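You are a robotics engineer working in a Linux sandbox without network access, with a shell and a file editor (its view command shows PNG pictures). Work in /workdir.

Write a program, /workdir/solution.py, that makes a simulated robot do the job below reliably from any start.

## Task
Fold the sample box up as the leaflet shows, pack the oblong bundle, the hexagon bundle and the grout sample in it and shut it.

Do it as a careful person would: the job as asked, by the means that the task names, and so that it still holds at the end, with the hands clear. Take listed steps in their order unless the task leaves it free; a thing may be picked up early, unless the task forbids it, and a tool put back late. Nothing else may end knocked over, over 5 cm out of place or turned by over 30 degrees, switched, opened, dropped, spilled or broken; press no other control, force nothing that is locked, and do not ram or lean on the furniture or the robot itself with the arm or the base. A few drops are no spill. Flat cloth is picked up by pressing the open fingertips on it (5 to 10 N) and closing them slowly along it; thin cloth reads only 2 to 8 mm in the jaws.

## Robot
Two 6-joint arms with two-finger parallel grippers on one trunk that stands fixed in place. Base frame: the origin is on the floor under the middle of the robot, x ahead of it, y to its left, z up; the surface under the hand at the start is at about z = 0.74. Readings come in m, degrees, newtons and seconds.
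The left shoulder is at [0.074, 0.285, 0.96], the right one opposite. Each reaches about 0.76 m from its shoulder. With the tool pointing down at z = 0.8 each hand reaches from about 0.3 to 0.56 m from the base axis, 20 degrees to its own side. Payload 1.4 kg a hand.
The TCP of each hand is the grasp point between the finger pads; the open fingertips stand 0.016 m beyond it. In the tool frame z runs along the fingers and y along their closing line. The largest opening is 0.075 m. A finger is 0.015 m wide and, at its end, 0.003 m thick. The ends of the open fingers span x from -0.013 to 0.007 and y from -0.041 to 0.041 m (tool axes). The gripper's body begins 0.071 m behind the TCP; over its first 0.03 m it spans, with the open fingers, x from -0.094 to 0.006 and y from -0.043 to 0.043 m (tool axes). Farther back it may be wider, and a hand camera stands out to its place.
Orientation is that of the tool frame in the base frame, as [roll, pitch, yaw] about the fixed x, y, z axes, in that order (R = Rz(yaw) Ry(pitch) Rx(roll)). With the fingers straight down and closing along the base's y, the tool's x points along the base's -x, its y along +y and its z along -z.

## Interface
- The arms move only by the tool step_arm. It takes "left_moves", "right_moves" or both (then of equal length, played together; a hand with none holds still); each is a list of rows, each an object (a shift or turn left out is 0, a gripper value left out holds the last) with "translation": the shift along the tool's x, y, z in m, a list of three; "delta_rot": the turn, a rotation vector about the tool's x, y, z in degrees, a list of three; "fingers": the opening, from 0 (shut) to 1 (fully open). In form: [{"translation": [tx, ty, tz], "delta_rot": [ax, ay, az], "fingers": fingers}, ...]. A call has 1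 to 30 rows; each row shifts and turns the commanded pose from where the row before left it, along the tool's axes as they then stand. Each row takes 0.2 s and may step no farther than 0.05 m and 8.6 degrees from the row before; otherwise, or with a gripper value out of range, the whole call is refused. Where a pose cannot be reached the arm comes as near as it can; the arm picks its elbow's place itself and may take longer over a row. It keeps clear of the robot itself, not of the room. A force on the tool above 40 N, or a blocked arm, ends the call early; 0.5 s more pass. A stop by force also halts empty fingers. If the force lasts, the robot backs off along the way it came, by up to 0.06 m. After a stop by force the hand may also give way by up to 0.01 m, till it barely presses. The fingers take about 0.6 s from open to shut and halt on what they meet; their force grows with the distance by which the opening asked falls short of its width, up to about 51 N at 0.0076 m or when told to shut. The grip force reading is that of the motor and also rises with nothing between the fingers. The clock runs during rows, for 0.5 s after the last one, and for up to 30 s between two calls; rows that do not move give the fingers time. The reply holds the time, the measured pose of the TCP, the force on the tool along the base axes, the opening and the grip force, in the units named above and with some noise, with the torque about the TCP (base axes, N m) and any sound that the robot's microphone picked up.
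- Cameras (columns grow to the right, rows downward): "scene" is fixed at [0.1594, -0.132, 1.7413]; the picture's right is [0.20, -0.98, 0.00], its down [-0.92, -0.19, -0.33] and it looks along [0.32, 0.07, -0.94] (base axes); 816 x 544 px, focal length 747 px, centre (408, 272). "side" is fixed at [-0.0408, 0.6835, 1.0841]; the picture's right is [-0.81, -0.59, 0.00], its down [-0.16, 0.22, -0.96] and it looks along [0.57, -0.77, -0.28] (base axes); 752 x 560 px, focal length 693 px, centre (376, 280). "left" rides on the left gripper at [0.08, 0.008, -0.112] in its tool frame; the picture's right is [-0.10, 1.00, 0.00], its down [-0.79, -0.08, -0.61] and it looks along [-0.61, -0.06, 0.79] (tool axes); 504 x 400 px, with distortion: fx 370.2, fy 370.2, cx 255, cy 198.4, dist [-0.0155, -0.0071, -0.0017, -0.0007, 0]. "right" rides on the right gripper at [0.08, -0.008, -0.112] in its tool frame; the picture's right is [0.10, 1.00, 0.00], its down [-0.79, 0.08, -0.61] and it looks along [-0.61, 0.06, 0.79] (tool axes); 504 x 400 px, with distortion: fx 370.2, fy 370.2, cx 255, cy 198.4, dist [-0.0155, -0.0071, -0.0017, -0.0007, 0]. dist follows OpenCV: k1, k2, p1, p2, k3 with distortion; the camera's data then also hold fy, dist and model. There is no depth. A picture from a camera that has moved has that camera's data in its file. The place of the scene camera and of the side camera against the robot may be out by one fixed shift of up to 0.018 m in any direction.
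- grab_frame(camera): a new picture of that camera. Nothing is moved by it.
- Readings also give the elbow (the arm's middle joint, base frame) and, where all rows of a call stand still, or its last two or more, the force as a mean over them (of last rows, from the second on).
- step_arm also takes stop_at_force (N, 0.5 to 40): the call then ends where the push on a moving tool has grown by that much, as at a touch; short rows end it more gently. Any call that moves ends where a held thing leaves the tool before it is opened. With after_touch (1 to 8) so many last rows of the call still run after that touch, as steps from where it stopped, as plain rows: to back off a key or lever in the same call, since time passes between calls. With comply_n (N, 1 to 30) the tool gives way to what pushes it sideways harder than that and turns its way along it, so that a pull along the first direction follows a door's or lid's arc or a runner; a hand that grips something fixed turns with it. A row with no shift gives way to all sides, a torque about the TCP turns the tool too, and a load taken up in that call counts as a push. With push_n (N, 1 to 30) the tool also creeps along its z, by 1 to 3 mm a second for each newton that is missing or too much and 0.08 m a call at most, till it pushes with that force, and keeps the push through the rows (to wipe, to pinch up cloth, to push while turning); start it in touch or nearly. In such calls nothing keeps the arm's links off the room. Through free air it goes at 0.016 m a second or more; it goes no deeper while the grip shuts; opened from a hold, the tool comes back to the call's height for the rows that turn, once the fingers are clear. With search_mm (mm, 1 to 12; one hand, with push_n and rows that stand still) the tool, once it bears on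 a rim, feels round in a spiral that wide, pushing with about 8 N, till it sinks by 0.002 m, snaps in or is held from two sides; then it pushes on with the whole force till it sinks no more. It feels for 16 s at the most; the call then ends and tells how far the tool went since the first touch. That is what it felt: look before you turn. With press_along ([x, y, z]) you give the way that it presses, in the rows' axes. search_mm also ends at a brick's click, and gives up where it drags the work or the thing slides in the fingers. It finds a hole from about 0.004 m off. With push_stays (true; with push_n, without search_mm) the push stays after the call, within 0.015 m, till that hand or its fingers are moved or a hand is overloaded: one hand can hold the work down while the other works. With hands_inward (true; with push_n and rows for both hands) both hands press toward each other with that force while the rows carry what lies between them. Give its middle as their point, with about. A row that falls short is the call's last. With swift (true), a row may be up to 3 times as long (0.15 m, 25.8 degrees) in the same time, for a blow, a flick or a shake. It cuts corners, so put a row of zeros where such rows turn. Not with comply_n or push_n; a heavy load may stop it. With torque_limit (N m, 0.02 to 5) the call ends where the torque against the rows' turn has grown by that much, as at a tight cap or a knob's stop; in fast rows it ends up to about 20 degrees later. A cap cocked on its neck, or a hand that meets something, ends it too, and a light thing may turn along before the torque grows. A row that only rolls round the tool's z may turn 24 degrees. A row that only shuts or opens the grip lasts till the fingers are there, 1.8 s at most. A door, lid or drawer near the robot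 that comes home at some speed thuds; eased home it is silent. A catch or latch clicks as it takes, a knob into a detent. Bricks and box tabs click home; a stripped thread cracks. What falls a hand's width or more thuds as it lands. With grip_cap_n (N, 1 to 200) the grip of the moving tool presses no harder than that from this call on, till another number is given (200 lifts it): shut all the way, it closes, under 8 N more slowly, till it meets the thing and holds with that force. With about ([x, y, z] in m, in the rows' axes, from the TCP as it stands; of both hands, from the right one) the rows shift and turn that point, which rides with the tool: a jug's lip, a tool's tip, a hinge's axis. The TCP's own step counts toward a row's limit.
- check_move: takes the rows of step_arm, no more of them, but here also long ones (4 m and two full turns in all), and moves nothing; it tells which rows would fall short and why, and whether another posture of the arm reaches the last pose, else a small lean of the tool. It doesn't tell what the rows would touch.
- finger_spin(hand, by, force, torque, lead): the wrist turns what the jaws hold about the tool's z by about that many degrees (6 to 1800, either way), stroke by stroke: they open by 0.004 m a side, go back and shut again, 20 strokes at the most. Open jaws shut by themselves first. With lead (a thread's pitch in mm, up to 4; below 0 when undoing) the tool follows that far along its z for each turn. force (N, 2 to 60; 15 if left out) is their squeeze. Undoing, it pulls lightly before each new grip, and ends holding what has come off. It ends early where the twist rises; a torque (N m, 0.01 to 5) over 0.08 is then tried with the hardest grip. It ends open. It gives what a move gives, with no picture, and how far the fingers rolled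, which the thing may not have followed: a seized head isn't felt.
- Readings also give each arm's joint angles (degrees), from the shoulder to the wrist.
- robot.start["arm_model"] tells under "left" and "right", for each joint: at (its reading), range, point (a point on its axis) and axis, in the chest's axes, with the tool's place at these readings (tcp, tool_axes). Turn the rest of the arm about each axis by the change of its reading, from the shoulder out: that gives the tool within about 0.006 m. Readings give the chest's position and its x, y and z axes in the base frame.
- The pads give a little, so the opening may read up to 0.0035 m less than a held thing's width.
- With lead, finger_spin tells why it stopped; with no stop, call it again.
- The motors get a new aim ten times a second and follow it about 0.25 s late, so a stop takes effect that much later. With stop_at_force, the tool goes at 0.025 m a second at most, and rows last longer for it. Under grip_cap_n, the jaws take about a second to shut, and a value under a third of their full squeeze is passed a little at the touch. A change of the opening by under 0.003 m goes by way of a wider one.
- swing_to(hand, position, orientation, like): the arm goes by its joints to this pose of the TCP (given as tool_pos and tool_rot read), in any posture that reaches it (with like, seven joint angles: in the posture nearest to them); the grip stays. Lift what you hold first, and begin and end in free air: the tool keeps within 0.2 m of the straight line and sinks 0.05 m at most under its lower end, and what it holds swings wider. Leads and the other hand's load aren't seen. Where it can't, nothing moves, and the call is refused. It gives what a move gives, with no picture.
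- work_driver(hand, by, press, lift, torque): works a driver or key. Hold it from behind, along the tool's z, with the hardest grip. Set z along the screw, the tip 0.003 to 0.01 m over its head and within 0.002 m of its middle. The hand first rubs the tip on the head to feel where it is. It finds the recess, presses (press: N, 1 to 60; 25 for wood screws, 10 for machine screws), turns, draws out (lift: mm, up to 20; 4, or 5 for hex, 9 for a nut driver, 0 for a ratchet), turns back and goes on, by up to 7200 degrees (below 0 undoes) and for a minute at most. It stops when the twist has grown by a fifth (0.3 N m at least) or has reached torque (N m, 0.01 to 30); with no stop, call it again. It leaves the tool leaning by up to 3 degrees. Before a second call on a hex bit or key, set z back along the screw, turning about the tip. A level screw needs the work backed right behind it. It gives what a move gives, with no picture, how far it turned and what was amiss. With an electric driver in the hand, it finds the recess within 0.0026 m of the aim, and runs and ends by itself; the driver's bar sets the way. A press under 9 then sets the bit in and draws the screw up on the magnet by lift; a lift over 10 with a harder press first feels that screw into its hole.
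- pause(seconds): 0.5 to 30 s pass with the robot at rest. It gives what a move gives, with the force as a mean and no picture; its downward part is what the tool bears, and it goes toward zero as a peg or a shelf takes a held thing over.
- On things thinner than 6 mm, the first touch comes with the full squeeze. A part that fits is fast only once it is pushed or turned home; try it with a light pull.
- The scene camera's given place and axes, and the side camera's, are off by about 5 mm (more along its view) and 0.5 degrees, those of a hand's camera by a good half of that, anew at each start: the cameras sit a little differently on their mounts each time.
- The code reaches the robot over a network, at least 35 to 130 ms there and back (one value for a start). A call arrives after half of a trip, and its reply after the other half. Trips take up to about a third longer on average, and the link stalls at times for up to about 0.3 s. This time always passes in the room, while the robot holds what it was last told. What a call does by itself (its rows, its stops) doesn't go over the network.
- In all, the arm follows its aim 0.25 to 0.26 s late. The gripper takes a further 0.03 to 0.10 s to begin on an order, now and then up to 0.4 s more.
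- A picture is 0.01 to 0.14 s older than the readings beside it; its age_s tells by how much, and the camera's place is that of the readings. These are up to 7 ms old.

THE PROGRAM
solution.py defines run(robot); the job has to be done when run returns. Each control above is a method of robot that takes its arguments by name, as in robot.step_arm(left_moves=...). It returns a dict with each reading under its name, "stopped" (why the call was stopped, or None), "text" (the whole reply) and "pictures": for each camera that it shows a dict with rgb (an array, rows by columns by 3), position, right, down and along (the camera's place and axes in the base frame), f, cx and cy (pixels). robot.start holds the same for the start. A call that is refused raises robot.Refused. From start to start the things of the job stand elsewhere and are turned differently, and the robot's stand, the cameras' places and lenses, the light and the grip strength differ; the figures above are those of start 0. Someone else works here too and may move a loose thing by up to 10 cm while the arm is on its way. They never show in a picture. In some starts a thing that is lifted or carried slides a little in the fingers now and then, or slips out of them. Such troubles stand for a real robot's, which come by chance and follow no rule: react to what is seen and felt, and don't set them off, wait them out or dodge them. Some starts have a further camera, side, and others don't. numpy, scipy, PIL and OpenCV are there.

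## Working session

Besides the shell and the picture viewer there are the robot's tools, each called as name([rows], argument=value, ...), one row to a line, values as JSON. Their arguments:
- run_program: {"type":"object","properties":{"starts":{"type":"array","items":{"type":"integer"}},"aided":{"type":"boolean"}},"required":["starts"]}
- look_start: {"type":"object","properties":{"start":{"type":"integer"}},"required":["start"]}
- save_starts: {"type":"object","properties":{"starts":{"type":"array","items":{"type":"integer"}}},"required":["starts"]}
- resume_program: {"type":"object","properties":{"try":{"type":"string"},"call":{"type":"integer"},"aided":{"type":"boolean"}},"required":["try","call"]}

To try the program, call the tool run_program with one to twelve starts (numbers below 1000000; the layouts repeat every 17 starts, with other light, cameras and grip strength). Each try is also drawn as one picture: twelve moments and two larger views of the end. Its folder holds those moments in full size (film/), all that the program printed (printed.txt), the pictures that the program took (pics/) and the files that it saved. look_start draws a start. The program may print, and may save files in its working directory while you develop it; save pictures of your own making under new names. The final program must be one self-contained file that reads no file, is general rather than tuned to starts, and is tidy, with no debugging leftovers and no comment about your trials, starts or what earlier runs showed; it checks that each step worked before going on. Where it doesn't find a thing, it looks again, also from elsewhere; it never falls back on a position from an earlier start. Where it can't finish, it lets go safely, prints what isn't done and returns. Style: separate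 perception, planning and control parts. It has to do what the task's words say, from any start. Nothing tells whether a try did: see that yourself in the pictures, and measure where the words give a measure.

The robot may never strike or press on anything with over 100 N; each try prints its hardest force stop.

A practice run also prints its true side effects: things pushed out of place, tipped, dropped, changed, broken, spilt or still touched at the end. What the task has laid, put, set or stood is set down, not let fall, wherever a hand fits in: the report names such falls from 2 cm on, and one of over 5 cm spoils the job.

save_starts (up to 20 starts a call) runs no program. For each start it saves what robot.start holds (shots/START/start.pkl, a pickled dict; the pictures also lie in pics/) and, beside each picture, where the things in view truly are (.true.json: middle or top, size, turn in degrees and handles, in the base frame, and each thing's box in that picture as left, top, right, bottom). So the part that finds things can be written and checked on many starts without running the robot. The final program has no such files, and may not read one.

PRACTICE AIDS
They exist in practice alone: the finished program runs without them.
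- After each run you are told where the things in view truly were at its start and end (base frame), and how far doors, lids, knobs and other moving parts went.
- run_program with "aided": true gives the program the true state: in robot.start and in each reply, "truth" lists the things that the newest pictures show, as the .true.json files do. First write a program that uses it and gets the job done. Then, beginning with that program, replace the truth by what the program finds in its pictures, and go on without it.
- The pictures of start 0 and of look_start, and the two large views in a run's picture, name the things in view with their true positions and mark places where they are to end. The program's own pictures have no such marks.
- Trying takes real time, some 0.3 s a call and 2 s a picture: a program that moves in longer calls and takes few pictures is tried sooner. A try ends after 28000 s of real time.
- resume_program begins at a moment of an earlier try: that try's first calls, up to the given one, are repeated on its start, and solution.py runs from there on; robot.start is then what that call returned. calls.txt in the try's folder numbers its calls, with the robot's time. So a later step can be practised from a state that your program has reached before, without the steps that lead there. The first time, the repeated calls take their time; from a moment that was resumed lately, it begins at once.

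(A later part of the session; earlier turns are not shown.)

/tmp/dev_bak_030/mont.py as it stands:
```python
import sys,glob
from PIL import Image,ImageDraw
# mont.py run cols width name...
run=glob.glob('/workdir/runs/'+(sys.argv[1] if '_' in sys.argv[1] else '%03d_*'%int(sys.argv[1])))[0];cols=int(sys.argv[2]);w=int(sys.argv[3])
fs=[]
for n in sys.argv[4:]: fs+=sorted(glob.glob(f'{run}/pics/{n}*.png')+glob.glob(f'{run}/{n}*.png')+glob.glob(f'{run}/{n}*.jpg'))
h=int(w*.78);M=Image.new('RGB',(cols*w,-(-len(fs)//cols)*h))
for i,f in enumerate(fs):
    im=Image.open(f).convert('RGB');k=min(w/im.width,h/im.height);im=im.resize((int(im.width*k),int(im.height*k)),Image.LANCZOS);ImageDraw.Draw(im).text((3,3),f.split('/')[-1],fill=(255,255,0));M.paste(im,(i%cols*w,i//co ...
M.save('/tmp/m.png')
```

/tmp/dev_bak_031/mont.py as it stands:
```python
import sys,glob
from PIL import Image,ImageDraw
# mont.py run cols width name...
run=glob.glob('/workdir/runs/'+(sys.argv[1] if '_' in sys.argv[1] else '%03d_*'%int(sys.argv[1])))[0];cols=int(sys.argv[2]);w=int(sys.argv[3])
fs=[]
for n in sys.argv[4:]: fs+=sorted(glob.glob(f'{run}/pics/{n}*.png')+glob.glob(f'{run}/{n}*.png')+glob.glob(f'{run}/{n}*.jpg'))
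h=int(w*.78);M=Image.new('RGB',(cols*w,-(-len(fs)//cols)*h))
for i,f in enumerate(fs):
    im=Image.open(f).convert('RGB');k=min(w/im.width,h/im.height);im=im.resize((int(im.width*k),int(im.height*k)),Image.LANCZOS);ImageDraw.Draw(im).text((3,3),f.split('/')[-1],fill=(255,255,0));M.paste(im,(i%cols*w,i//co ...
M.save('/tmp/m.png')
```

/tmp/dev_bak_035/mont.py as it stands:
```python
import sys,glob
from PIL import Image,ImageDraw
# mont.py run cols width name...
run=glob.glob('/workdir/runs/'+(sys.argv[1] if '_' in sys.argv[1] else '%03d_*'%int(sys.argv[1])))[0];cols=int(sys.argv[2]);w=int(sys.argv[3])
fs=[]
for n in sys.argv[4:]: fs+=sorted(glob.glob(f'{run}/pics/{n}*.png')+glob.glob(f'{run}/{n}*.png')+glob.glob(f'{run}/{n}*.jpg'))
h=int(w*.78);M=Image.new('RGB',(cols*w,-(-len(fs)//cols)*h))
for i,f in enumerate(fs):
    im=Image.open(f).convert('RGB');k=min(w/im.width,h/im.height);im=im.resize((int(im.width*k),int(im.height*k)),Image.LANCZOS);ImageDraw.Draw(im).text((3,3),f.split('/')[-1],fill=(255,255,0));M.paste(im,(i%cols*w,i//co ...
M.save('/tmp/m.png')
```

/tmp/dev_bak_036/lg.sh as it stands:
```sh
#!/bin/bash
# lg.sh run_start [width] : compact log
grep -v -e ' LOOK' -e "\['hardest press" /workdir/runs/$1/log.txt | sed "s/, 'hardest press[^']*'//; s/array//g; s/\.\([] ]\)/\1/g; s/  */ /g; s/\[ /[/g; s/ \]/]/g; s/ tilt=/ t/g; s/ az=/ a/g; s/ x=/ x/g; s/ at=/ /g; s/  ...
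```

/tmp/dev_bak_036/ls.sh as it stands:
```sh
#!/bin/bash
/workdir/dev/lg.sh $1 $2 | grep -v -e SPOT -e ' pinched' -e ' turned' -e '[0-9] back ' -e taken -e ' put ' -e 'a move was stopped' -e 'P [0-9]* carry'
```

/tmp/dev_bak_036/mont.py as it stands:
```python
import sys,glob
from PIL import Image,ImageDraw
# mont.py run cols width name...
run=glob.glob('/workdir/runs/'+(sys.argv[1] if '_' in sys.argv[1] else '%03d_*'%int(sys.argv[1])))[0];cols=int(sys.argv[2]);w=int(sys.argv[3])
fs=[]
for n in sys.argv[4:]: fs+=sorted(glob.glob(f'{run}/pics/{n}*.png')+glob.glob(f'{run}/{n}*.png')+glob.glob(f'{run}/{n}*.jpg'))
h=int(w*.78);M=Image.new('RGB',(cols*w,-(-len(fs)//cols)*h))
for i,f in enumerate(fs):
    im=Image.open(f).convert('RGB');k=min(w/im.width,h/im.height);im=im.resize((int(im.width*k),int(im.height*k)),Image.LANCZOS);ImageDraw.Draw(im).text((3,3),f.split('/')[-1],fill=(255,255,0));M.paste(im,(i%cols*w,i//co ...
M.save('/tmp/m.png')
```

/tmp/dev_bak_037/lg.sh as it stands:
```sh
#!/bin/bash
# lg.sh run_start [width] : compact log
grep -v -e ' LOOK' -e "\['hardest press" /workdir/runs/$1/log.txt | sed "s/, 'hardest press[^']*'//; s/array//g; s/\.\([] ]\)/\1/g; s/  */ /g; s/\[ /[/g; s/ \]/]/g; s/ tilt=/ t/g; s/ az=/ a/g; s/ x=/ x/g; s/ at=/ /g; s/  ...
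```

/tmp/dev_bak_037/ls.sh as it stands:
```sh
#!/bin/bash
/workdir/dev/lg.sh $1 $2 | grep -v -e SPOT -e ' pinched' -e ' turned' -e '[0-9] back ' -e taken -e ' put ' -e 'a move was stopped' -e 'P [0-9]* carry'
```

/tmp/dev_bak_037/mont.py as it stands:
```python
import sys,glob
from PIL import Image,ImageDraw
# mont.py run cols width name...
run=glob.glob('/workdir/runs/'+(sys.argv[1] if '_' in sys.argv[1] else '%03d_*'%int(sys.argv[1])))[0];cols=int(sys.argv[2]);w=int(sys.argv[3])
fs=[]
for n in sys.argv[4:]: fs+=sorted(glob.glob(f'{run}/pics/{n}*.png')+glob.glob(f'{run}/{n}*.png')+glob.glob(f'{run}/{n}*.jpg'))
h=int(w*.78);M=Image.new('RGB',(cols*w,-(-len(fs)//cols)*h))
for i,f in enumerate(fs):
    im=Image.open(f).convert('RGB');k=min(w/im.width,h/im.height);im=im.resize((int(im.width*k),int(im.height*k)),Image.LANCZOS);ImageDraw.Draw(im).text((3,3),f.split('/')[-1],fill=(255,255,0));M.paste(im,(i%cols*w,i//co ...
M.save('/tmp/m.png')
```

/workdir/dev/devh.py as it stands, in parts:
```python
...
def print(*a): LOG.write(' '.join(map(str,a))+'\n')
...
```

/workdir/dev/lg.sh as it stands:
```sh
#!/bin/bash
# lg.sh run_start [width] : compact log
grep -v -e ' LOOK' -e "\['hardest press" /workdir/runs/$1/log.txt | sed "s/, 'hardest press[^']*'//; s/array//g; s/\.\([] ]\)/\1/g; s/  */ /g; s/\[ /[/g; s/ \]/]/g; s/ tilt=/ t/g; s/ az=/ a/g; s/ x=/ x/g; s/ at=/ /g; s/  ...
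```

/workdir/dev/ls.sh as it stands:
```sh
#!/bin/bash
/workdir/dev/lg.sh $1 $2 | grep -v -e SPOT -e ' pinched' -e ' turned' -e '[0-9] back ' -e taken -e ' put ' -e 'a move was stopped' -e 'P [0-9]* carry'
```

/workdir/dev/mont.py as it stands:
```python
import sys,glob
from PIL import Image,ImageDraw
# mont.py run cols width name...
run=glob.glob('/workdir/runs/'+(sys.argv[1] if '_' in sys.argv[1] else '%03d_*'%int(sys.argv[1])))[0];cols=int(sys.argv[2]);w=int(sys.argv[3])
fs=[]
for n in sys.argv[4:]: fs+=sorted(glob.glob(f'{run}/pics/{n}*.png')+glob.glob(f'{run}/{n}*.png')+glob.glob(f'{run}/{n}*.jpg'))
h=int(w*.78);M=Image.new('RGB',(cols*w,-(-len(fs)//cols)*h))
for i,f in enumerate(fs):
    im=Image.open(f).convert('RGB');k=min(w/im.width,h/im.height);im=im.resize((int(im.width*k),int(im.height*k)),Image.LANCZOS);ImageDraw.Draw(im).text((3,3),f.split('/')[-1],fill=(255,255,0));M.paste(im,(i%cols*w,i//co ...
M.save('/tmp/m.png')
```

run_program(starts=[15,47,0,9,11,3,8], aided=true)

```text
start 15: the program ran to its end; ended at 1502 s after 1012 calls; force stops 1, the hardest at 40 N; side effects: sample box lid is still touched; picture: runs/039_start15/film.png
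truly, at the start (base frame, m): sample box middle [0.359, 0.051, 0.741], turned 15.0 degrees; oblong bundle middle [0.294, -0.271, 0.75], turned -34.0 degrees; sample box inside top [0.358, 0.053, 0.743], turned 15.0 degrees; hexagon bundle middle [0.466, -0.243, 0.75], turned -144.0 degrees; grout sample middle [0.249, -0.162, 0.755], turned 117.0 degrees; sample box left side middle [0.246, 0.02, 0.741], turned to 0.0 degrees (shut 90.0, open 0.0); sample box left back ear middle [0.218, 0.123, 0.741], turned to 0.0 degrees (shut 90.0, open 0.0); sample box back wall middle [0.33, 0.154, 0.741], turned to -0.0 degrees (shut 90.0, open 0.0); sample box left front ear middle [0.275, -0.084, 0.741], turned to -0.0 degrees (shut 90.0, open 0.0); sample box front wall middle [0.387, -0.052, 0.741], turned to -0.0 degrees (shut 90.0, open 0.0); sample box left lid wing middle [0.199, 0.227, 0.741], turned to 0.0 degrees (shut 90.0, open 0.0); sample box lid middle [0.303, 0.253, 0.741], turned to 0.0 degrees (shut 90.0, open 0.0); sample box wall top middle [0.395, -0.08, 0.741], turned to -0.0 degrees (shut 90.0, open 0.0); sample box right side middle [0.472, 0.082, 0.741], turned to 0.0 degrees (shut 90.0, open 0.0); sample box right back ear middle [0.443, 0.185, 0.741], turned to 0.0 degrees (shut 90.0, open 0.0); sample box inner wall middle [0.403, -0.108, 0.741], turned to -0.0 degrees (shut 90.0, open 0.0)
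truly, at the end (base frame, m): sample box middle [0.469, -0.087, 0.741], turned 0.0 degrees; oblong bundle middle [0.503, -0.068, 0.753], turned -91.0 degrees; sample box inside top [0.469, -0.085, 0.743], turned 0.0 degrees; hexagon bundle middle [0.435, -0.045, 0.753], turned -101.0 degrees; grout sample middle [0.434, -0.099, 0.758], turned 146.0 degrees; sample box lid flap middle [0.469, -0.152, 0.834], turned to 95.2 degrees (shut 90.0, open 0.0); sample box wall top middle [0.469, -0.165, 0.793], turned to 88.0 degrees (shut 90.0, open 0.0); sample box front wall middle [0.469, -0.169, 0.767], turned to 89.4 degrees (shut 90.0, open 0.0); sample box inner wall middle [0.469, -0.162, 0.768], turned to 91.2 degrees (shut 90.0, open 0.0); sample box left lid wing middle [0.386, -0.087, 0.807], turned to 101.6 degrees (shut 90.0, open 0.0); sample box lid middle [0.469, -0.076, 0.824], turned to 66.0 degrees (shut 90.0, open 0.0); sample box left front ear middle [0.407, -0.166, 0.767], turned to 89.6 degrees (shut 90.0, open 0.0); sample box right front ear middle [0.532, -0.165, 0.767], turned to 89.6 degrees (shut 90.0, open 0.0); sample box left side middle [0.378, -0.087, 0.767], turned to 90.9 degrees (shut 90.0, open 0.0); sample box right lid wing middle [0.553, -0.086, 0.807], turned to 97.0 degrees (shut 90.0, open 0.0); sample box left back ear middle [0.406, -0.009, 0.767], turned to 89.7 degrees (shut 90.0, open 0.0)
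truly, parts that move: sample box left side turns from 90 (shut) to 0 (open) degrees: 0 at the start, 0 to 152.3 on the way, 90.9 at the end; sample box left back ear turns from 90 (shut) to 0 (open) degrees: 0 at the start, -50.5 to 149.8 on the way, 89.7 at the end; sample box back wall turns from 90 (shut) to 0 (open) degrees: -0 at the start, -3.3 to 28.9 on the way, 28.9 at the end; sample box left front ear turns from 90 (shut) to 0 (open) degrees: -0 at the start, -45.3 to 150.2 on the way, 89.6 at the end; sample box front wall turns from 90 (shut) to 0 (open) degrees: -0 at the start, -0.3 to 90.5 on the way, 89.4 at the end; sample box left lid wing turns from 90 (shut) to 0 (open) degrees: 0 at the start, 0 to 170.5 on the way, 101.6 at the end; sample box lid turns from 90 (shut) to 0 (open) degrees: 0 at the start, -2.7 to 73.8 on the way, 66 at the end; sample box wall top turns from 90 (shut) to 0 (open) degrees: -0 at the start, -0 to 90.6 on the way, 88 at the end

start 47: the program ran to its end; ended at 1392 s after 800 calls; force stops 1, the hardest at 40 N; side effects: none; picture: runs/039_start47/film.png
truly, at the start (base frame, m): sample box middle [0.439, -0.007, 0.741], turned 19.0 degrees; oblong bundle middle [0.417, -0.363, 0.75], turned 164.0 degrees; sample box inside top [0.438, -0.006, 0.743], turned 19.0 degrees; hexagon bundle middle [0.395, -0.261, 0.75], turned 23.0 degrees; grout sample middle [0.685, -0.225, 0.755], turned 172.0 degrees; sample box left back ear middle [0.293, 0.056, 0.741], turned to 0.0 degrees (shut 90.0, open 0.0); sample box left side middle [0.328, -0.045, 0.741], turned to 0.0 degrees (shut 90.0, open 0.0); sample box back wall middle [0.404, 0.094, 0.741], turned to -0.0 degrees (shut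 90.0, open 0.0); sample box left lid wing middle [0.269, 0.159, 0.741], turned to 0.0 degrees (shut 90.0, open 0.0); sample box left front ear middle [0.363, -0.147, 0.741], turned to -0.0 degrees (shut 90.0, open 0.0); sample box inner wall middle [0.492, -0.163, 0.741], turned to -0.0 degrees (shut 90.0, open 0.0); sample box lid middle [0.371, 0.191, 0.741], turned to -0.0 degrees (shut 90.0, open 0.0); sample box wall top middle [0.483, -0.136, 0.741], turned to -0.0 degrees (shut 90.0, open 0.0); sample box front wall middle [0.473, -0.109, 0.741], turned to -0.0 degrees (shut 90.0, open 0.0); sample box right back ear middle [0.515, 0.132, 0.741], turned to 0.0 degrees (shut 90.0, open 0.0); sample box right side middle [0.549, 0.031, 0.741], turned to 0.0 degrees (shut 90.0, open 0.0)
truly, at the end (base frame, m): sample box middle [0.426, -0.035, 0.741], turned 19.0 degrees; oblong bundle middle [0.417, -0.363, 0.75], turned 164.0 degrees; sample box inside top [0.426, -0.033, 0.743], turned 19.0 degrees; hexagon bundle middle [0.402, -0.457, 0.75], turned 82.0 degrees; grout sample middle [0.685, -0.225, 0.755], turned 172.0 degrees; sample box left front ear middle [0.393, -0.129, 0.767], turned to 89.6 degrees (shut 90.0, open 0.0); sample box wall top middle [0.452, -0.109, 0.793], turned to 89.7 degrees (shut 90.0, open 0.0); sample box left side middle [0.34, -0.065, 0.767], turned to 89.8 degrees (shut 90.0, open 0.0); sample box front wall middle [0.453, -0.112, 0.767], turned to 89.4 degrees (shut 90.0, open 0.0); sample box inner wall middle [0.451, -0.105, 0.767], turned to 89.5 degrees (shut 90.0, open 0.0); sample box lid flap middle [0.344, 0.203, 0.844], turned to 94.2 degrees (shut 90.0, open 0.0); sample box right front ear middle [0.511, -0.088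, 0.767], turned to 89.6 degrees (shut 90.0, open 0.0); sample box left back ear middle [0.341, 0.02, 0.767], turned to 87.7 degrees (shut 90.0, open 0.0); sample box right lid wing middle [0.444, 0.173, 0.806], turned to 95.6 degrees (shut 90.0, open 0.0); sample box lid middle [0.361, 0.152, 0.787], turned to 23.7 degrees (shut 90.0, open 0.0); sample box left lid wing middle [0.285, 0.119, 0.805], turned to 103.0 degrees (shut 90.0, open 0.0)
truly, parts that move: sample box left back ear turns from 90 (shut) to 0 (open) degrees: 0 at the start, -73.8 to 149.6 on the way, 87.7 at the end; sample box left side turns from 90 (shut) to 0 (open) degrees: 0 at the start, 0 to 159.5 on the way, 89.8 at the end; sample box back wall turns from 90 (shut) to 0 (open) degrees: -0 at the start, -1.1 to 40.3 on the way, 8.9 at the end; sample box left lid wing turns from 90 (shut) to 0 (open) degrees: 0 at the start, 0 to 172 on the way, 103 at the end; sample box left front ear turns from 90 (shut) to 0 (open) degrees: -0 at the start, -73.8 to 150.1 on the way, 89.6 at the end; sample box inner wall turns from 90 (shut) to 0 (open) degrees: -0 at the start, -0.2 to 108 on the way, 89.5 at the end; sample box lid turns from 90 (shut) to 0 (open) degrees: -0 at the start, -2.2 to 23.7 on the way, 23.7 at the end; sample box wall top turns from 90 (shut) to 0 (open) degrees: -0 at the start, -0 to 97.4 on the way, 89.7 at the end

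start 0: the program ran to its end; ended at 1404 s after 940 calls; force stops 1, the hardest at 40 N; side effects: sample box lid is still touched; picture: runs/039_start0/film.png
truly, at the start (base frame, m): sample box middle [0.415, -0.011, 0.741], turned 27.0 degrees; oblong bundle middle [0.444, -0.365, 0.75], turned -12.0 degrees; sample box inside top [0.415, -0.009, 0.743], turned 27.0 degrees; hexagon bundle middle [0.358, -0.232, 0.75], turned 76.0 degrees; grout sample middle [0.57, -0.247, 0.755], turned -47.0 degrees; sample box left back ear middle [0.263, 0.033, 0.741], turned to 0.0 degrees (shut 90.0, open 0.0); sample box back wall middle [0.368, 0.085, 0.741], turned to -0.0 degrees (shut 90.0, open 0.0); sample box left lid wing middle [0.225, 0.132, 0.741], turned to 0.0 degrees (shut 90.0, open 0.0); sample box left side middle [0.311, -0.063, 0.741], turned to 0.0 degrees (shut 90.0, open 0.0); sample box lid middle [0.322, 0.177, 0.741], turned to -0.0 degrees (shut 90.0, open 0.0); sample box left front ear middle [0.359, -0.159, 0.741], turned to -0.0 degrees (shut 90.0, open 0.0); sample box right back ear middle [0.472, 0.137, 0.741], turned to 0.0 degrees (shut 90.0, open 0.0); sample box lid flap middle [0.278, 0.264, 0.741], turned to 0.0 degrees (shut 90.0, open 0.0); sample box right lid wing middle [0.416, 0.227, 0.741], turned to 0.0 degrees (shut 90.0, open 0.0); sample box front wall middle [0.463, -0.107, 0.741], turned to -0.0 degrees (shut 90.0, open 0.0); sample box right side middle [0.52, 0.042, 0.741], turned to 0.0 degrees (shut 90.0, open 0.0)
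truly, at the end (base frame, m): sample box middle [0.379, -0.154, 0.741], turned -2.0 degrees; oblong bundle middle [0.415, -0.146, 0.753], turned 87.0 degrees; sample box inside top [0.38, -0.152, 0.743], turned -2.0 degrees; hexagon bundle middle [0.346, -0.12, 0.753], turned -41.0 degrees; grout sample middle [0.341, -0.178, 0.758], turned 44.0 degrees; sample box wall top middle [0.377, -0.232, 0.793], turned to 86.9 degrees (shut 90.0, open 0.0); sample box lid flap middle [0.38, -0.141, 0.903], turned to 102.9 degrees (shut 90.0, open 0.0); sample box front wall middle [0.377, -0.235, 0.767], turned to 89.5 degrees (shut 90.0, open 0.0); sample box inner wall middle [0.377, -0.228, 0.768], turned to 92.2 degrees (shut 90.0, open 0.0); sample box left lid wing middle [0.297, -0.102, 0.845], turned to 99.3 degrees (shut 90.0, open 0.0); sample box left front ear middle [0.315, -0.23, 0.766], turned to 89.6 degrees (shut 90.0, open 0.0); sample box lid middle [0.382, -0.087, 0.852], turned to 59.4 degrees (shut 90.0, open 0.0); sample box right front ear middle [0.438, -0.234, 0.766], turned to 89.6 degrees (shut 90.0, open 0.0); sample box left side middle [0.289, -0.15, 0.767], turned to 91.3 degrees (shut 90.0, open 0.0); sample box right side middle [0.47, -0.157, 0.767], turned to 91.5 degrees (shut 90.0, open 0.0); sample box right lid wing middle [0.466, -0.108, 0.845], turned to 97.3 degrees (shut 90.0, open 0.0)
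truly, parts that move: sample box left back ear turns from 90 (shut) to 0 (open) degrees: 0 at the start, -30.9 to 149.9 on the way, 106.6 at the end; sample box back wall turns from 90 (shut) to 0 (open) degrees: -0 at the start, -1.7 to 41.7 on the way, 41.7 at the end; sample box left lid wing turns from 90 (shut) to 0 (open) degrees: 0 at the start, 0 to 165.7 on the way, 99.3 at the end; sample box left side turns from 90 (shut) to 0 (open) degrees: 0 at the start, 0 to 147.5 on the way, 91.3 at the end; sample box lid turns from 90 (shut) to 0 (open) degrees: -0 at the start, -1.1 to 92.5 on the way, 59.4 at the end; sample box left front ear turns from 90 (shut) to 0 (open) degrees: -0 at the start, -29 to 149.5 on the way, 89.6 at the end; sample box right back ear turns from 90 (shut) to 0 (open) degrees: 0 at the start, -23.6 to 149.7 on the way, 88.4 at the end; sample box lid flap turns from 90 (shut) to 0 (open) degrees: 0 at the start, 0 to 172 on the way, 102.9 at the end

start 9: the program ran to its end; ended at 588 s after 318 calls; force stops 0; side effects: sample box flap is still touched; picture: runs/039_start9/film.png
truly, at the start (base frame, m): sample box middle [0.431, -0.001, 0.741], turned 9.0 degrees; oblong bundle middle [0.42, -0.293, 0.75], turned 106.0 degrees; sample box inside top [0.43, 0.001, 0.743], turned 9.0 degrees; hexagon bundle middle [0.314, -0.195, 0.75], turned 2.0 degrees; grout sample middle [0.696, -0.176, 0.755], turned 122.0 degrees; sample box left back ear middle [0.298, 0.086, 0.741], turned to 0.0 degrees (shut 90.0, open 0.0); sample box left side middle [0.315, -0.02, 0.741], turned to 0.0 degrees (shut 90.0, open 0.0); sample box left front ear middle [0.333, -0.126, 0.741], turned to -0.0 degrees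 (shut 90.0, open 0.0); sample box back wall middle [0.413, 0.105, 0.741], turned to -0.0 degrees (shut 90.0, open 0.0); sample box left lid wing middle [0.291, 0.192, 0.741], turned to 0.0 degrees (shut 90.0, open 0.0); sample box inner wall middle [0.457, -0.163, 0.741], turned to -0.0 degrees (shut 90.0, open 0.0); sample box wall top middle [0.453, -0.135, 0.741], turned to -0.0 degrees (shut 90.0, open 0.0); sample box front wall middle [0.448, -0.106, 0.741], turned to -0.0 degrees (shut 90.0, open 0.0); sample box lid middle [0.397, 0.206, 0.741], turned to 0.0 degrees (shut 90.0, open 0.0); sample box right back ear middle [0.529, 0.124, 0.741], turned to 0.0 degrees (shut 90.0, open 0.0); sample box right side middle [0.546, 0.019, 0.741], turned to 0.0 degrees (shut 90.0, open 0.0)
truly, at the end (base frame, m): sample box middle [0.356, 0.221, 0.741], turned 131.0 degrees; oblong bundle middle [0.392, -0.334, 0.751], turned -40.0 degrees; sample box inside top [0.354, 0.22, 0.743], turned 131.0 degrees; hexagon bundle middle [0.479, -0.425, 0.75], turned 40.0 degrees; grout sample middle [0.696, -0.176, 0.755], turned 122.0 degrees; sample box right front ear middle [0.373, 0.321, 0.768], turned to 89.0 degrees (shut 90.0, open 0.0); sample box left back ear middle [0.341, 0.077, 0.767], turned to -12.4 degrees (shut 90.0, open 0.0); sample box right side middle [0.295, 0.291, 0.767], turned to 87.9 degrees (shut 90.0, open 0.0); sample box back wall middle [0.275, 0.151, 0.741], turned to 0.0 degrees (shut 90.0, open 0.0); sample box left side middle [0.417, 0.152, 0.767], turned to 87.3 degrees (shut 90.0, open 0.0); sample box left front ear middle [0.457, 0.226, 0.768], turned to 88.4 degrees (shut 90.0, open 0.0); sample box front wall middle [0.436,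 0.292, 0.741], turned to -0.0 degrees (shut 90.0, open 0.0); sample box inner wall middle [0.477, 0.328, 0.754], turned to 22.7 degrees (shut 90.0, open 0.0); sample box wall top middle [0.458, 0.311, 0.742], turned to 5.8 degrees (shut 90.0, open 0.0); sample box right back ear middle [0.212, 0.225, 0.767], turned to -10.1 degrees (shut 90.0, open 0.0); sample box lid middle [0.198, 0.083, 0.741], turned to -0.0 degrees (shut 90.0, open 0.0)
truly, parts that move: sample box left back ear turns from 90 (shut) to 0 (open) degrees: 0 at the start, -27.9 to 0.1 on the way, -12.4 at the end; sample box left side turns from 90 (shut) to 0 (open) degrees: 0 at the start, 0 to 146.6 on the way, 87.3 at the end; sample box left front ear turns from 90 (shut) to 0 (open) degrees: -0 at the start, -27.9 to 149.9 on the way, 88.4 at the end; sample box back wall turns from 90 (shut) to 0 (open) degrees: -0 at the start, -2.6 to 1.9 on the way, 0 at the end; sample box left lid wing turns from 90 (shut) to 0 (open) degrees: 0 at the start, 0 to 0.7 on the way, 0.7 at the end; sample box inner wall turns from 90 (shut) to 0 (open) degrees: -0 at the start, -0 to 52.2 on the way, 22.7 at the end; sample box wall top turns from 90 (shut) to 0 (open) degrees: -0 at the start, -0 to 18.3 on the way, 5.8 at the end; sample box front wall turns from 90 (shut) to 0 (open) degrees: -0 at the start, -0.3 to 0.3 on the way, -0 at the end

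start 11: the program ran to its end; ended at 1348 s after 935 calls; force stops 1, the hardest at 40 N; side effects: sample box lid is still touched; picture: runs/039_start11/film.png
truly, at the start (base frame, m): sample box middle [0.436, 0.076, 0.741], turned 16.0 degrees; oblong bundle middle [0.489, -0.234, 0.75], turned -14.0 degrees; sample box inside top [0.435, 0.078, 0.743], turned 16.0 degrees; hexagon bundle middle [0.333, -0.143, 0.75], turned 58.0 degrees; grout sample middle [0.676, -0.193, 0.755], turned -45.0 degrees; sample box left side middle [0.323, 0.044, 0.741], turned to 0.0 degrees (shut 90.0, open 0.0); sample box left back ear middle [0.294, 0.147, 0.741], turned to 0.0 degrees (shut 90.0, open 0.0); sample box left front ear middle [0.353, -0.059, 0.741], turned to -0.0 degrees (shut 90.0, open 0.0); sample box back wall middle [0.406, 0.179, 0.741], turned to -0.0 degrees (shut 90.0, open 0.0); sample box inner wall middle [0.481, -0.082, 0.741], turned to -0.0 degrees (shut 90.0, open 0.0); sample box wall top middle [0.473, -0.055, 0.741], turned to -0.0 degrees (shut 90.0, open 0.0); sample box left lid wing middle [0.275, 0.251, 0.741], turned to 0.0 degrees (shut 90.0, open 0.0); sample box front wall middle [0.465, -0.027, 0.741], turned to -0.0 degrees (shut 90.0, open 0.0); sample box lid middle [0.379, 0.277, 0.741], turned to 0.0 degrees (shut 90.0, open 0.0); sample box right side middle [0.548, 0.108, 0.741], turned to 0.0 degrees (shut 90.0, open 0.0); sample box right back ear middle [0.519, 0.211, 0.741], turned to 0.0 degrees (shut 90.0, open 0.0)
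truly, at the end (base frame, m): sample box middle [0.434, -0.065, 0.741], turned 3.0 degrees; oblong bundle middle [0.472, -0.053, 0.753], turned 93.0 degrees; sample box inside top [0.434, -0.063, 0.743], turned 3.0 degrees; hexagon bundle middle [0.401, -0.028, 0.753], turned 83.0 degrees; grout sample middle [0.401, -0.086, 0.758], turned 60.0 degrees; sample box wall top middle [0.438, -0.143, 0.792], turned to 92.0 degrees (shut 90.0, open 0.0); sample box lid flap middle [0.437, -0.13, 0.789], turned to 103.1 degrees (shut 90.0, open 0.0); sample box left lid wing middle [0.351, -0.067, 0.783], turned to 103.1 degrees (shut 90.0, open 0.0); sample box front wall middle [0.438, -0.147, 0.767], turned to 89.5 degrees (shut 90.0, open 0.0); sample box inner wall middle [0.438, -0.14, 0.767], turned to 87.2 degrees (shut 90.0, open 0.0); sample box left front ear middle [0.376, -0.147, 0.767], turned to 89.6 degrees (shut 90.0, open 0.0); sample box lid middle [0.433, -0.057, 0.801], turned to 86.2 degrees (shut 90.0, open 0.0); sample box left side middle [0.342, -0.07, 0.767], turned to 89.8 degrees (shut 90.0, open 0.0); sample box right front ear middle [0.5, -0.14, 0.767], turned to 89.6 degrees (shut 90.0, open 0.0); sample box left back ear middle [0.367, 0.01, 0.767], turned to 89.4 degrees (shut 90.0, open 0.0); sample box right lid wing middle [0.517, -0.058, 0.782], turned to 99.9 degrees (shut 90.0, open 0.0)
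truly, parts that move: sample box left side turns from 90 (shut) to 0 (open) degrees: 0 at the start, 0 to 151.4 on the way, 89.8 at the end; sample box left back ear turns from 90 (shut) to 0 (open) degrees: 0 at the start, -47.3 to 150.6 on the way, 89.4 at the end; sample box left front ear turns from 90 (shut) to 0 (open) degrees: -0 at the start, -41.7 to 149.6 on the way, 89.6 at the end; sample box back wall turns from 90 (shut) to 0 (open) degrees: -0 at the start, -1.8 to 90.5 on the way, 42.2 at the end; sample box inner wall turns from 90 (shut) to 0 (open) degrees: -0 at the start, -0 to 108.6 on the way, 87.2 at the end; sample box wall top turns from 90 (shut) to 0 (open) degrees: -0 at the start, -0 to 97.2 on the way, 92 at the end; sample box left lid wing turns from 90 (shut) to 0 (open) degrees: 0 at the start, 0 to 172 on the way, 103.1 at the end; sample box front wall turns from 90 (shut) to 0 (open) degrees: -0 at the start, -0.4 to 90.5 on the way, 89.5 at the end

start 3: the program ran to its end; ended at 851 s after 533 calls; force stops 5, the hardest at 40 N; side effects: none; picture: runs/039_start3/film.png
truly, at the start (base frame, m): sample box middle [0.386, 0.162, 0.741], turned 14.0 degrees; oblong bundle middle [0.377, -0.187, 0.75], turned -127.0 degrees; sample box inside top [0.385, 0.164, 0.743], turned 14.0 degrees; hexagon bundle middle [0.243, -0.056, 0.75], turned 60.0 degrees; grout sample middle [0.504, -0.123, 0.755], turned -17.0 degrees; sample box left side middle [0.272, 0.133, 0.741], turned to 0.0 degrees (shut 90.0, open 0.0); sample box left front ear middle [0.299, 0.029, 0.741], turned to -0.0 degrees (shut 90.0, open 0.0); sample box left back ear middle [0.246, 0.236, 0.741], turned to 0.0 degrees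 (shut 90.0, open 0.0); sample box inner wall middle [0.427, 0.003, 0.741], turned to -0.0 degrees (shut 90.0, open 0.0); sample box front wall middle [0.413, 0.058, 0.741], turned to -0.0 degrees (shut 90.0, open 0.0); sample box wall top middle [0.42, 0.03, 0.741], turned to -0.0 degrees (shut 90.0, open 0.0); sample box back wall middle [0.359, 0.266, 0.741], turned to -0.0 degrees (shut 90.0, open 0.0); sample box left lid wing middle [0.229, 0.341, 0.741], turned to 0.0 degrees (shut 90.0, open 0.0); sample box right side middle [0.499, 0.192, 0.741], turned to 0.0 degrees (shut 90.0, open 0.0); sample box right front ear middle [0.526, 0.087, 0.741], turned to -0.0 degrees (shut 90.0, open 0.0); sample box lid middle [0.334, 0.365, 0.741], turned to 0.0 degrees (shut 90.0, open 0.0)
truly, at the end (base frame, m): sample box middle [0.425, -0.003, 0.742], turned 41.0 degrees; oblong bundle middle [0.562, -0.214, 0.751], turned 81.0 degrees; sample box inside top [0.424, -0.002, 0.743], turned 41.0 degrees; hexagon bundle middle [0.389, -0.334, 0.75], turned -179.0 degrees; grout sample middle [0.507, -0.333, 0.755], turned -101.0 degrees; sample box right lid wing middle [0.367, 0.227, 0.742], turned to 0.9 degrees (shut 90.0, open 0.0); sample box lid middle [0.288, 0.155, 0.741], turned to 0.0 degrees (shut 90.0, open 0.0); sample box right back ear middle [0.421, 0.097, 0.767], turned to 88.9 degrees (shut 90.0, open 0.0); sample box back wall middle [0.355, 0.078, 0.742], turned to -0.0 degrees (shut 90.0, open 0.0); sample box lid flap middle [0.225, 0.229, 0.742], turned to 0.1 degrees (shut 90.0, open 0.0); sample box wall top middle [0.476, -0.063, 0.792], turned to 91.7 degrees (shut 90.0, open 0.0); sample box inner wall middle [0.474, -0.06, 0.767], turned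 to 87.5 degrees (shut 90.0, open 0.0); sample box front wall middle [0.478, -0.065, 0.767], turned to 89.4 degrees (shut 90.0, open 0.0); sample box right side middle [0.494, 0.056, 0.767], turned to 89.6 degrees (shut 90.0, open 0.0); sample box left front ear middle [0.429, -0.104, 0.767], turned to 89.6 degrees (shut 90.0, open 0.0); sample box left back ear middle [0.325, 0.015, 0.767], turned to 88.3 degrees (shut 90.0, open 0.0)
truly, parts that move: sample box left side turns from 90 (shut) to 0 (open) degrees: 0 at the start, 0 to 147.1 on the way, 89.5 at the end; sample box left front ear turns from 90 (shut) to 0 (open) degrees: -0 at the start, -29.3 to 149.7 on the way, 89.6 at the end; sample box left back ear turns from 90 (shut) to 0 (open) degrees: 0 at the start, -29.2 to 149.9 on the way, 88.3 at the end; sample box inner wall turns from 90 (shut) to 0 (open) degrees: -0 at the start, -0.1 to 108 on the way, 87.5 at the end; sample box front wall turns from 90 (shut) to 0 (open) degrees: -0 at the start, -0.4 to 90.5 on the way, 89.4 at the end; sample box wall top turns from 90 (shut) to 0 (open) degrees: -0 at the start, -0 to 97.1 on the way, 91.7 at the end; sample box back wall turns from 90 (shut) to 0 (open) degrees: -0 at the start, -0.6 to 0.5 on the way, -0 at the end; sample box left lid wing turns from 90 (shut) to 0 (open) degrees: 0 at the start, 0 to 0.1 on the way, 0.1 at the end

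start 8: the program ran to its end; ended at 1350 s after 928 calls; force stops 0; side effects: sample box lid is still touched; picture: runs/039_start8/film.png
truly, at the start (base frame, m): sample box middle [0.395, 0.108, 0.741], turned 39.0 degrees; oblong bundle middle [0.495, -0.144, 0.75], turned -123.0 degrees; sample box inside top [0.394, 0.11, 0.743], turned 39.0 degrees; hexagon bundle middle [0.321, -0.141, 0.75], turned 14.0 degrees; grout sample middle [0.515, -0.251, 0.755], turned -102.0 degrees; sample box left side middle [0.304, 0.035, 0.741], turned to 0.0 degrees (shut 90.0, open 0.0); sample box left back ear middle [0.237, 0.118, 0.741], turned to 0.0 degrees (shut 90.0, open 0.0); sample box back wall middle [0.328, 0.192, 0.741], turned to -0.0 degrees (shut 90.0, open 0.0); sample box left front ear middle [0.371, -0.049, 0.741], turned to -0.0 degrees (shut 90.0, open 0.0); sample box front wall middle [0.462, 0.024, 0.741], turned to -0.0 degrees (shut 90.0, open 0.0); sample box wall top middle [0.48, 0.002, 0.741], turned to -0.0 degrees (shut 90.0, open 0.0); sample box right side middle [0.487, 0.181, 0.741], turned to -0.0 degrees (shut 90.0, open 0.0); sample box left lid wing middle [0.179, 0.208, 0.741], turned to 0.0 degrees (shut 90.0, open 0.0); sample box inner wall middle [0.498, -0.02, 0.741], turned to -0.0 degrees (shut 90.0, open 0.0); sample box lid middle [0.264, 0.272, 0.741], turned to -0.0 degrees (shut 90.0, open 0.0); sample box right back ear middle [0.42, 0.265, 0.741], turned to 0.0 degrees (shut 90.0, open 0.0)
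truly, at the end (base frame, m): sample box middle [0.404, -0.006, 0.741], turned 20.0 degrees; oblong bundle middle [0.432, 0.013, 0.753], turned -71.0 degrees; sample box inside top [0.403, -0.005, 0.743], turned 20.0 degrees; hexagon bundle middle [0.358, 0.018, 0.753], turned 40.0 degrees; grout sample middle [0.376, -0.042, 0.758], turned 77.0 degrees; sample box wall top middle [0.43, -0.08, 0.792], turned to 92.4 degrees (shut 90.0, open 0.0); sample box lid flap middle [0.426, -0.067, 0.8], turned to 103.2 degrees (shut 90.0, open 0.0); sample box right lid wing middle [0.482, 0.024, 0.788], turned to 99.7 degrees (shut 90.0, open 0.0); sample box front wall middle [0.431, -0.083, 0.767], turned to 89.5 degrees (shut 90.0, open 0.0); sample box inner wall middle [0.429, -0.077, 0.767], turned to 86.8 degrees (shut 90.0, open 0.0); sample box lid middle [0.401, 0.002, 0.807], turned to 82.5 degrees (shut 90.0, open 0.0); sample box right side middle [0.49, 0.024, 0.767], turned to 89.8 degrees (shut 90.0, open 0.0); sample box right front ear middle [0.489, -0.059, 0.767], turned to 89.6 degrees (shut 90.0, open 0.0); sample box left front ear middle [0.372, -0.101, 0.767], turned to 89.6 degrees (shut 90.0, open 0.0); sample box right back ear middle [0.437, 0.089, 0.767], turned to 89.4 degrees (shut 90.0, open 0.0); sample box back wall middle [0.376, 0.072, 0.767], turned to 86.6 degrees (shut 90.0, open 0.0)
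truly, parts that move: sample box left side turns from 90 (shut) to 0 (open) degrees: 0 at the start, 0 to 154.9 on the way, 89.9 at the end; sample box left back ear turns from 90 (shut) to 0 (open) degrees: 0 at the start, -59.5 to 150 on the way, 88.6 at the end; sample box back wall turns from 90 (shut) to 0 (open) degrees: -0 at the start, -0.3 to 90.5 on the way, 86.6 at the end; sample box left front ear turns from 90 (shut) to 0 (open) degrees: -0 at the start, -53.8 to 150.4 on the way, 89.6 at the end; sample box front wall turns from 90 (shut) to 0 (open) degrees: -0 at the start, -0.3 to 90.5 on the way, 89.5 at the end; sample box wall top turns from 90 (shut) to 0 (open) degrees: -0 at the start, -0 to 96.9 on the way, 92.4 at the end; sample box right side turns from 90 (shut) to 0 (open) degrees: -0 at the start, -0 to 155.8 on the way, 89.8 at the end; sample box left lid wing turns from 90 (shut) to 0 (open) degrees: 0 at the start, 0 to 169.2 on the way, 101 at the end
```

```bash
cd /workdir; for s in 11 8; do echo == $s; dev/ls.sh 039_start$s 140 | sed -n '/DONE packing the grout/,$p' | sed 's/ FF / /; s/ miss / m /' | awk '!/ at /||NR%2==0' | head -42; done
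```

```text
== 11
DONE packing the grout sample 832 t=1278 front=89 top=92 inner=87 back=42 flap=103 near=89 nfe=89 nbe=89 nw=103 far=89 ffe=89 fbe=88 fw=99
P 832 shut 0.89 l 0.34 -50.0 t24 a135 x-154 | r 0.33 0.0 t24 a-90 x180
 846 30/367 at -49 212 126 [-0.1 -0 0.4] m -1 1 2 w0 | nan 0 104 103 100
 852 60/367 at -50 189 142 [-0.2 0.1 0.9] m 0 2 4 w0 | nan 2 104 103 100
 858 88/367 at -50 163 158 [-0.5 0.6 2.1] m 0 2 0 w0 | nan 3 104 103 100
 864 118/367 at -50 135 169 [-0.6 0.7 2.3] m 0 2 0 w0 | nan 4 104 103 100
 870 148/367 at -50 106 175 [-0.6 0.5 2.2] m 0 2 0 w0 | nan 5 104 103 100
 876 178/367 at -51 76 175 [-0.6 0.4 2.1] m 1 2 1 w0 | nan 6 104 103 100
 882 208/367 at -51 51 171 [-0.6 0.5 2] m 1 -2 2 w0 | nan 17 104 103 100
 888 236/367 at -53 26 160 [-0.7 0.3 2] m 3 -3 2 w0 | nan 30 104 103 nan
 894 264/367 at -53 3 144 [-0.8 0.2 1.9] m 3 -3 2 w0 | nan 43 104 103 100
 900 292/367 at -53 -17 122 [-0.8 0.1 1.8] m 3 -3 3 w0 | nan 57 104 103 100
 906 320/367 at -53 -31 100 [-0.9 0.2 1.8] m 3 -2 2 w0 | nan 70 103 103 100
 912 350/367 at -52 -41 72 [-1 0.5 1.7] m 2 -0 1 w0 | nan 84 103 103 100
 918 367/367 at -52 -42 55 [-1 0.8 1.6] m 2 -1 1 w0 | nan 92 103 103 100
 922 over lid=92 2 l: w=0.2 [2 -1 1] r: w=0.2 [-8 1 5]
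 925 pressed lid=92 2 l: w=0.2 [3 -2 4] r: w=0.2 [-8 -2 4]
 928 pressed lid=92 2 l: w=0.2 [4 -3 6] r: w=0.2 [-8 -2 4]
DONE shutting the lid 935 t=1344 front=89 top=92 inner=87 back=86 lid=86 flap=103 near=89 nfe=89 nbe=89 nw=103 far=89 ffe=89 fbe=89 fw=99
== 8
DONE packing the grout sample 786 t=1239 front=89 top=92 inner=86 back=42 flap=101 near=90 nfe=89 nbe=88 nw=101 far=89 ffe=89 fbe=88 fw=99
P 786 shut 0.64 l 0.28 50.0 t24 a90 x180 | r 0.16 0.0 t24 a-90 x125
 800 30/360 at 52 206 130 [0 -0.1 0.1] m -2 1 -1 w0 | nan 0 102 101 100
 806 60/360 at 51 182 147 [-0 -0.3 0.1] m -1 1 0 w0 | nan 2 102 101 100
 812 90/360 at 52 155 161 [0 -0.4 -0] m -2 2 -1 w0 | nan 3 102 101 100
 818 120/360 at 52 126 171 [0 -0.7 -0.1] m -2 2 -1 w0 | nan 4 102 101 100
 824 150/360 at 50 98 175 [0 -0.9 -0.2] m -0 1 -0 w0 | nan 5 102 101 100
 830 180/360 at 50 67 175 [0 -1.1 -0.4] m -0 1 0 w0 | nan 7 102 101 100
 836 210/360 at 51 42 167 [0 -1.1 -0.7] m -1 -3 2 w0 | nan 20 102 101 100
 842 239/360 at 51 15 154 [-0 -1.2 -0.7] m -1 -1 3 w0 | nan 34 102 101 100
 848 269/360 at 51 -8 136 [-0 -1 -0.8] m -1 -1 1 w0 | nan 48 102 101 100
 854 299/360 at 52 -27 112 [-0 -0.8 -1] m -2 0 2 w0 | nan 63 102 101 100
 860 329/360 at 52 -38 85 [-0 -0.5 -1.2] m -2 -1 0 w0 | nan 76 102 101 100
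 866 358/360 at 53 -40 53 [-0.1 -0.1 -1.2] m -3 -3 3 w0 | nan 92 102 101 100
 872 360/360 at 52 -40 52 [-0.1 -0.3 -0.8] m -2 -3 3 w0 | nan 92 102 101 100
 879 over lid=92 2 l: w=0.0 [-2 -3 3] r: w=0.0 [1 -2 0]
 882 pressed lid=92 2 l: w=0.0 [-2 -4 5] r: w=0.0 [1 -2 -0]
 885 pressed lid=92 2 l: w=0.0 [-2 -5 7] r: w=0.0 [1 -2 -0]
P 891 shut 0.87 l 0.30 50.0 t24 a90 x180 | r 0.39 0.0 t36 a-120 x150
 902 15/59 at 54 -34 99 [-0 -0 -0.1] m -4 1 -2 w0 | nan 75 103 nan 100
 908 45/59 at 53 -40 68 [0 -0 -0.4] m -3 -2 1 w0 | nan 87 103 nan 100
 915 over lid=93 2 l: w=0.0 [-4 -2 0] r: w=0.0 [1 1 2]
 918 pressed flap=105 lid=95 2 l: w=0.0 [-3 -5 7] r: w=0.0 [1 -2 1]
 921 pressed flap=106 lid=95 2 l: w=0.0 [-2 -6 9] r: w=0.0 [1 -2 1]
DONE shutting the lid 928 t=1347 front=89 top=92 inner=86 back=86 lid=82 flap=103 near=90 nfe=89 nbe=88 nw=101 far=89 ffe=89 fbe=89 fw=99
FAILURE shutting the lid
```

```bash
cd /workdir; ls runs/039_start11/pics | tail -7; python3 dev/mont.py 039_start11 3 520 927_ 926_ 931_ 932_ 933_ 934_ 935_ ; python3 - <<'E'
from PIL import Image
im=Image.open('/tmp/m.png');print(im.size)
E
grep -E '^(93[0-9]) LOOK' runs/039_start11/log.txt | cut -c1-170;grep -E '^(88[6-9]|89[0-9]|92[0-9]) LOOK' runs/039_start8/log.txt | cut -c1-150
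```

```text
982_left.png
983_right.json
983_right.png
984_scene.json
984_scene.png
985_scene.json
985_scene.png
(1560, 810)
932 LOOK left ok [427.4 -71.5   2.6] ([0.434, -0.065], 3.0, 0) front=89/90 top=92/92 inner=87/87 back=87 lid=87/86 flap=103/103 near=90/90 nfe=90/90 nbe=89/89 nw=103/103 
933 LOOK right ok [427.5 -70.7   2.6] ([0.434, -0.065], 3.0, 0) front=89/90 top=92/92 inner=87/87 back=87 lid=86/86 flap=103/103 near=90/90 nfe=90/90 nbe=89/89 nw=103/103
934 LOOK scene ok [428.6 -71.6   2.6] ([0.434, -0.065], 3.0, 0) front=89/90 top=92/92 inner=87/87 back=87 lid=86/86 flap=103/103 near=90/90 nfe=90/90 nbe=89/89 nw=103/103
935 LOOK scene ok [428.6 -71.7   2.6] ([0.434, -0.065], 3.0, 0) front=89/90 top=92/92 inner=87/87 back=87 lid=86/86 flap=103/103 near=90/90 nfe=90/90 nbe=89/89 nw=103/103
889 LOOK left ok [408.9 -11.2  19.4] ([0.404, -0.006], 20.0, 0) front=90/90 top=92/92 inner=87/87 back=87 lid=82/82 flap=103/103 near=90 nfe=90/90 nbe
890 LOOK right ok [409.  -11.7  19.5] ([0.404, -0.006], 20.0, 0) front=89/90 top=93/92 inner=87/87 back=86 lid=82/82 flap=103/103 near=90 nfe=90/90 nb
891 LOOK scene ok [409.  -10.5  19.5] ([0.404, -0.006], 20.0, 0) front=90/90 top=92/92 inner=87/87 back=87/87 lid=82/82 flap=103/103 near=90 nfe=90/90
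894 LOOK left ok [409.  -10.5  19.6] ([0.404, -0.006], 20.0, 0) front=90/90 top=92/92 inner=87/87 back=84/84 lid=69/69 flap=103/103 near=90 nfe=90/90 
895 LOOK right ok [409.  -10.5  19.5] ([0.404, -0.006], 20.0, 0) front=89/90 top=92/92 inner=87/87 back=84/84 lid=69/69 flap=103/103 near=90 nfe=90/90
896 LOOK scene ok [409.  -10.4  19.6] ([0.404, -0.006], 20.0, 0) front=89/90 top=92/92 inner=87/87 back=84/84 lid=69/69 flap=103/103 near=90 nfe=90/90
925 LOOK left ok [409.3 -10.8  19.4] ([0.404, -0.006], 20.0, 0) front=89/89 top=92/92 inner=87/87 back=87/87 lid=83/83 flap=103/103 near=90 nfe=90/90 
926 LOOK right ok [409.   -9.9  19.4] ([0.404, -0.006], 20.0, 0) front=89/90 top=92/92 inner=87/87 back=87/87 lid=83/83 flap=103/103 near=90 nfe=90/90
927 LOOK scene ok [408.8 -10.   19.4] ([0.404, -0.006], 20.0, 0) front=89/90 top=92/92 inner=87/87 back=87/87 lid=83/83 flap=103/103 near=90 nfe=90/90
928 LOOK scene ok [408.8 -10.1  19.4] ([0.404, -0.006], 20.0, 0) front=89/90 top=92/92 inner=87/87 back=87/87 lid=82/82 flap=103/103 near=90 nfe=90/90
```

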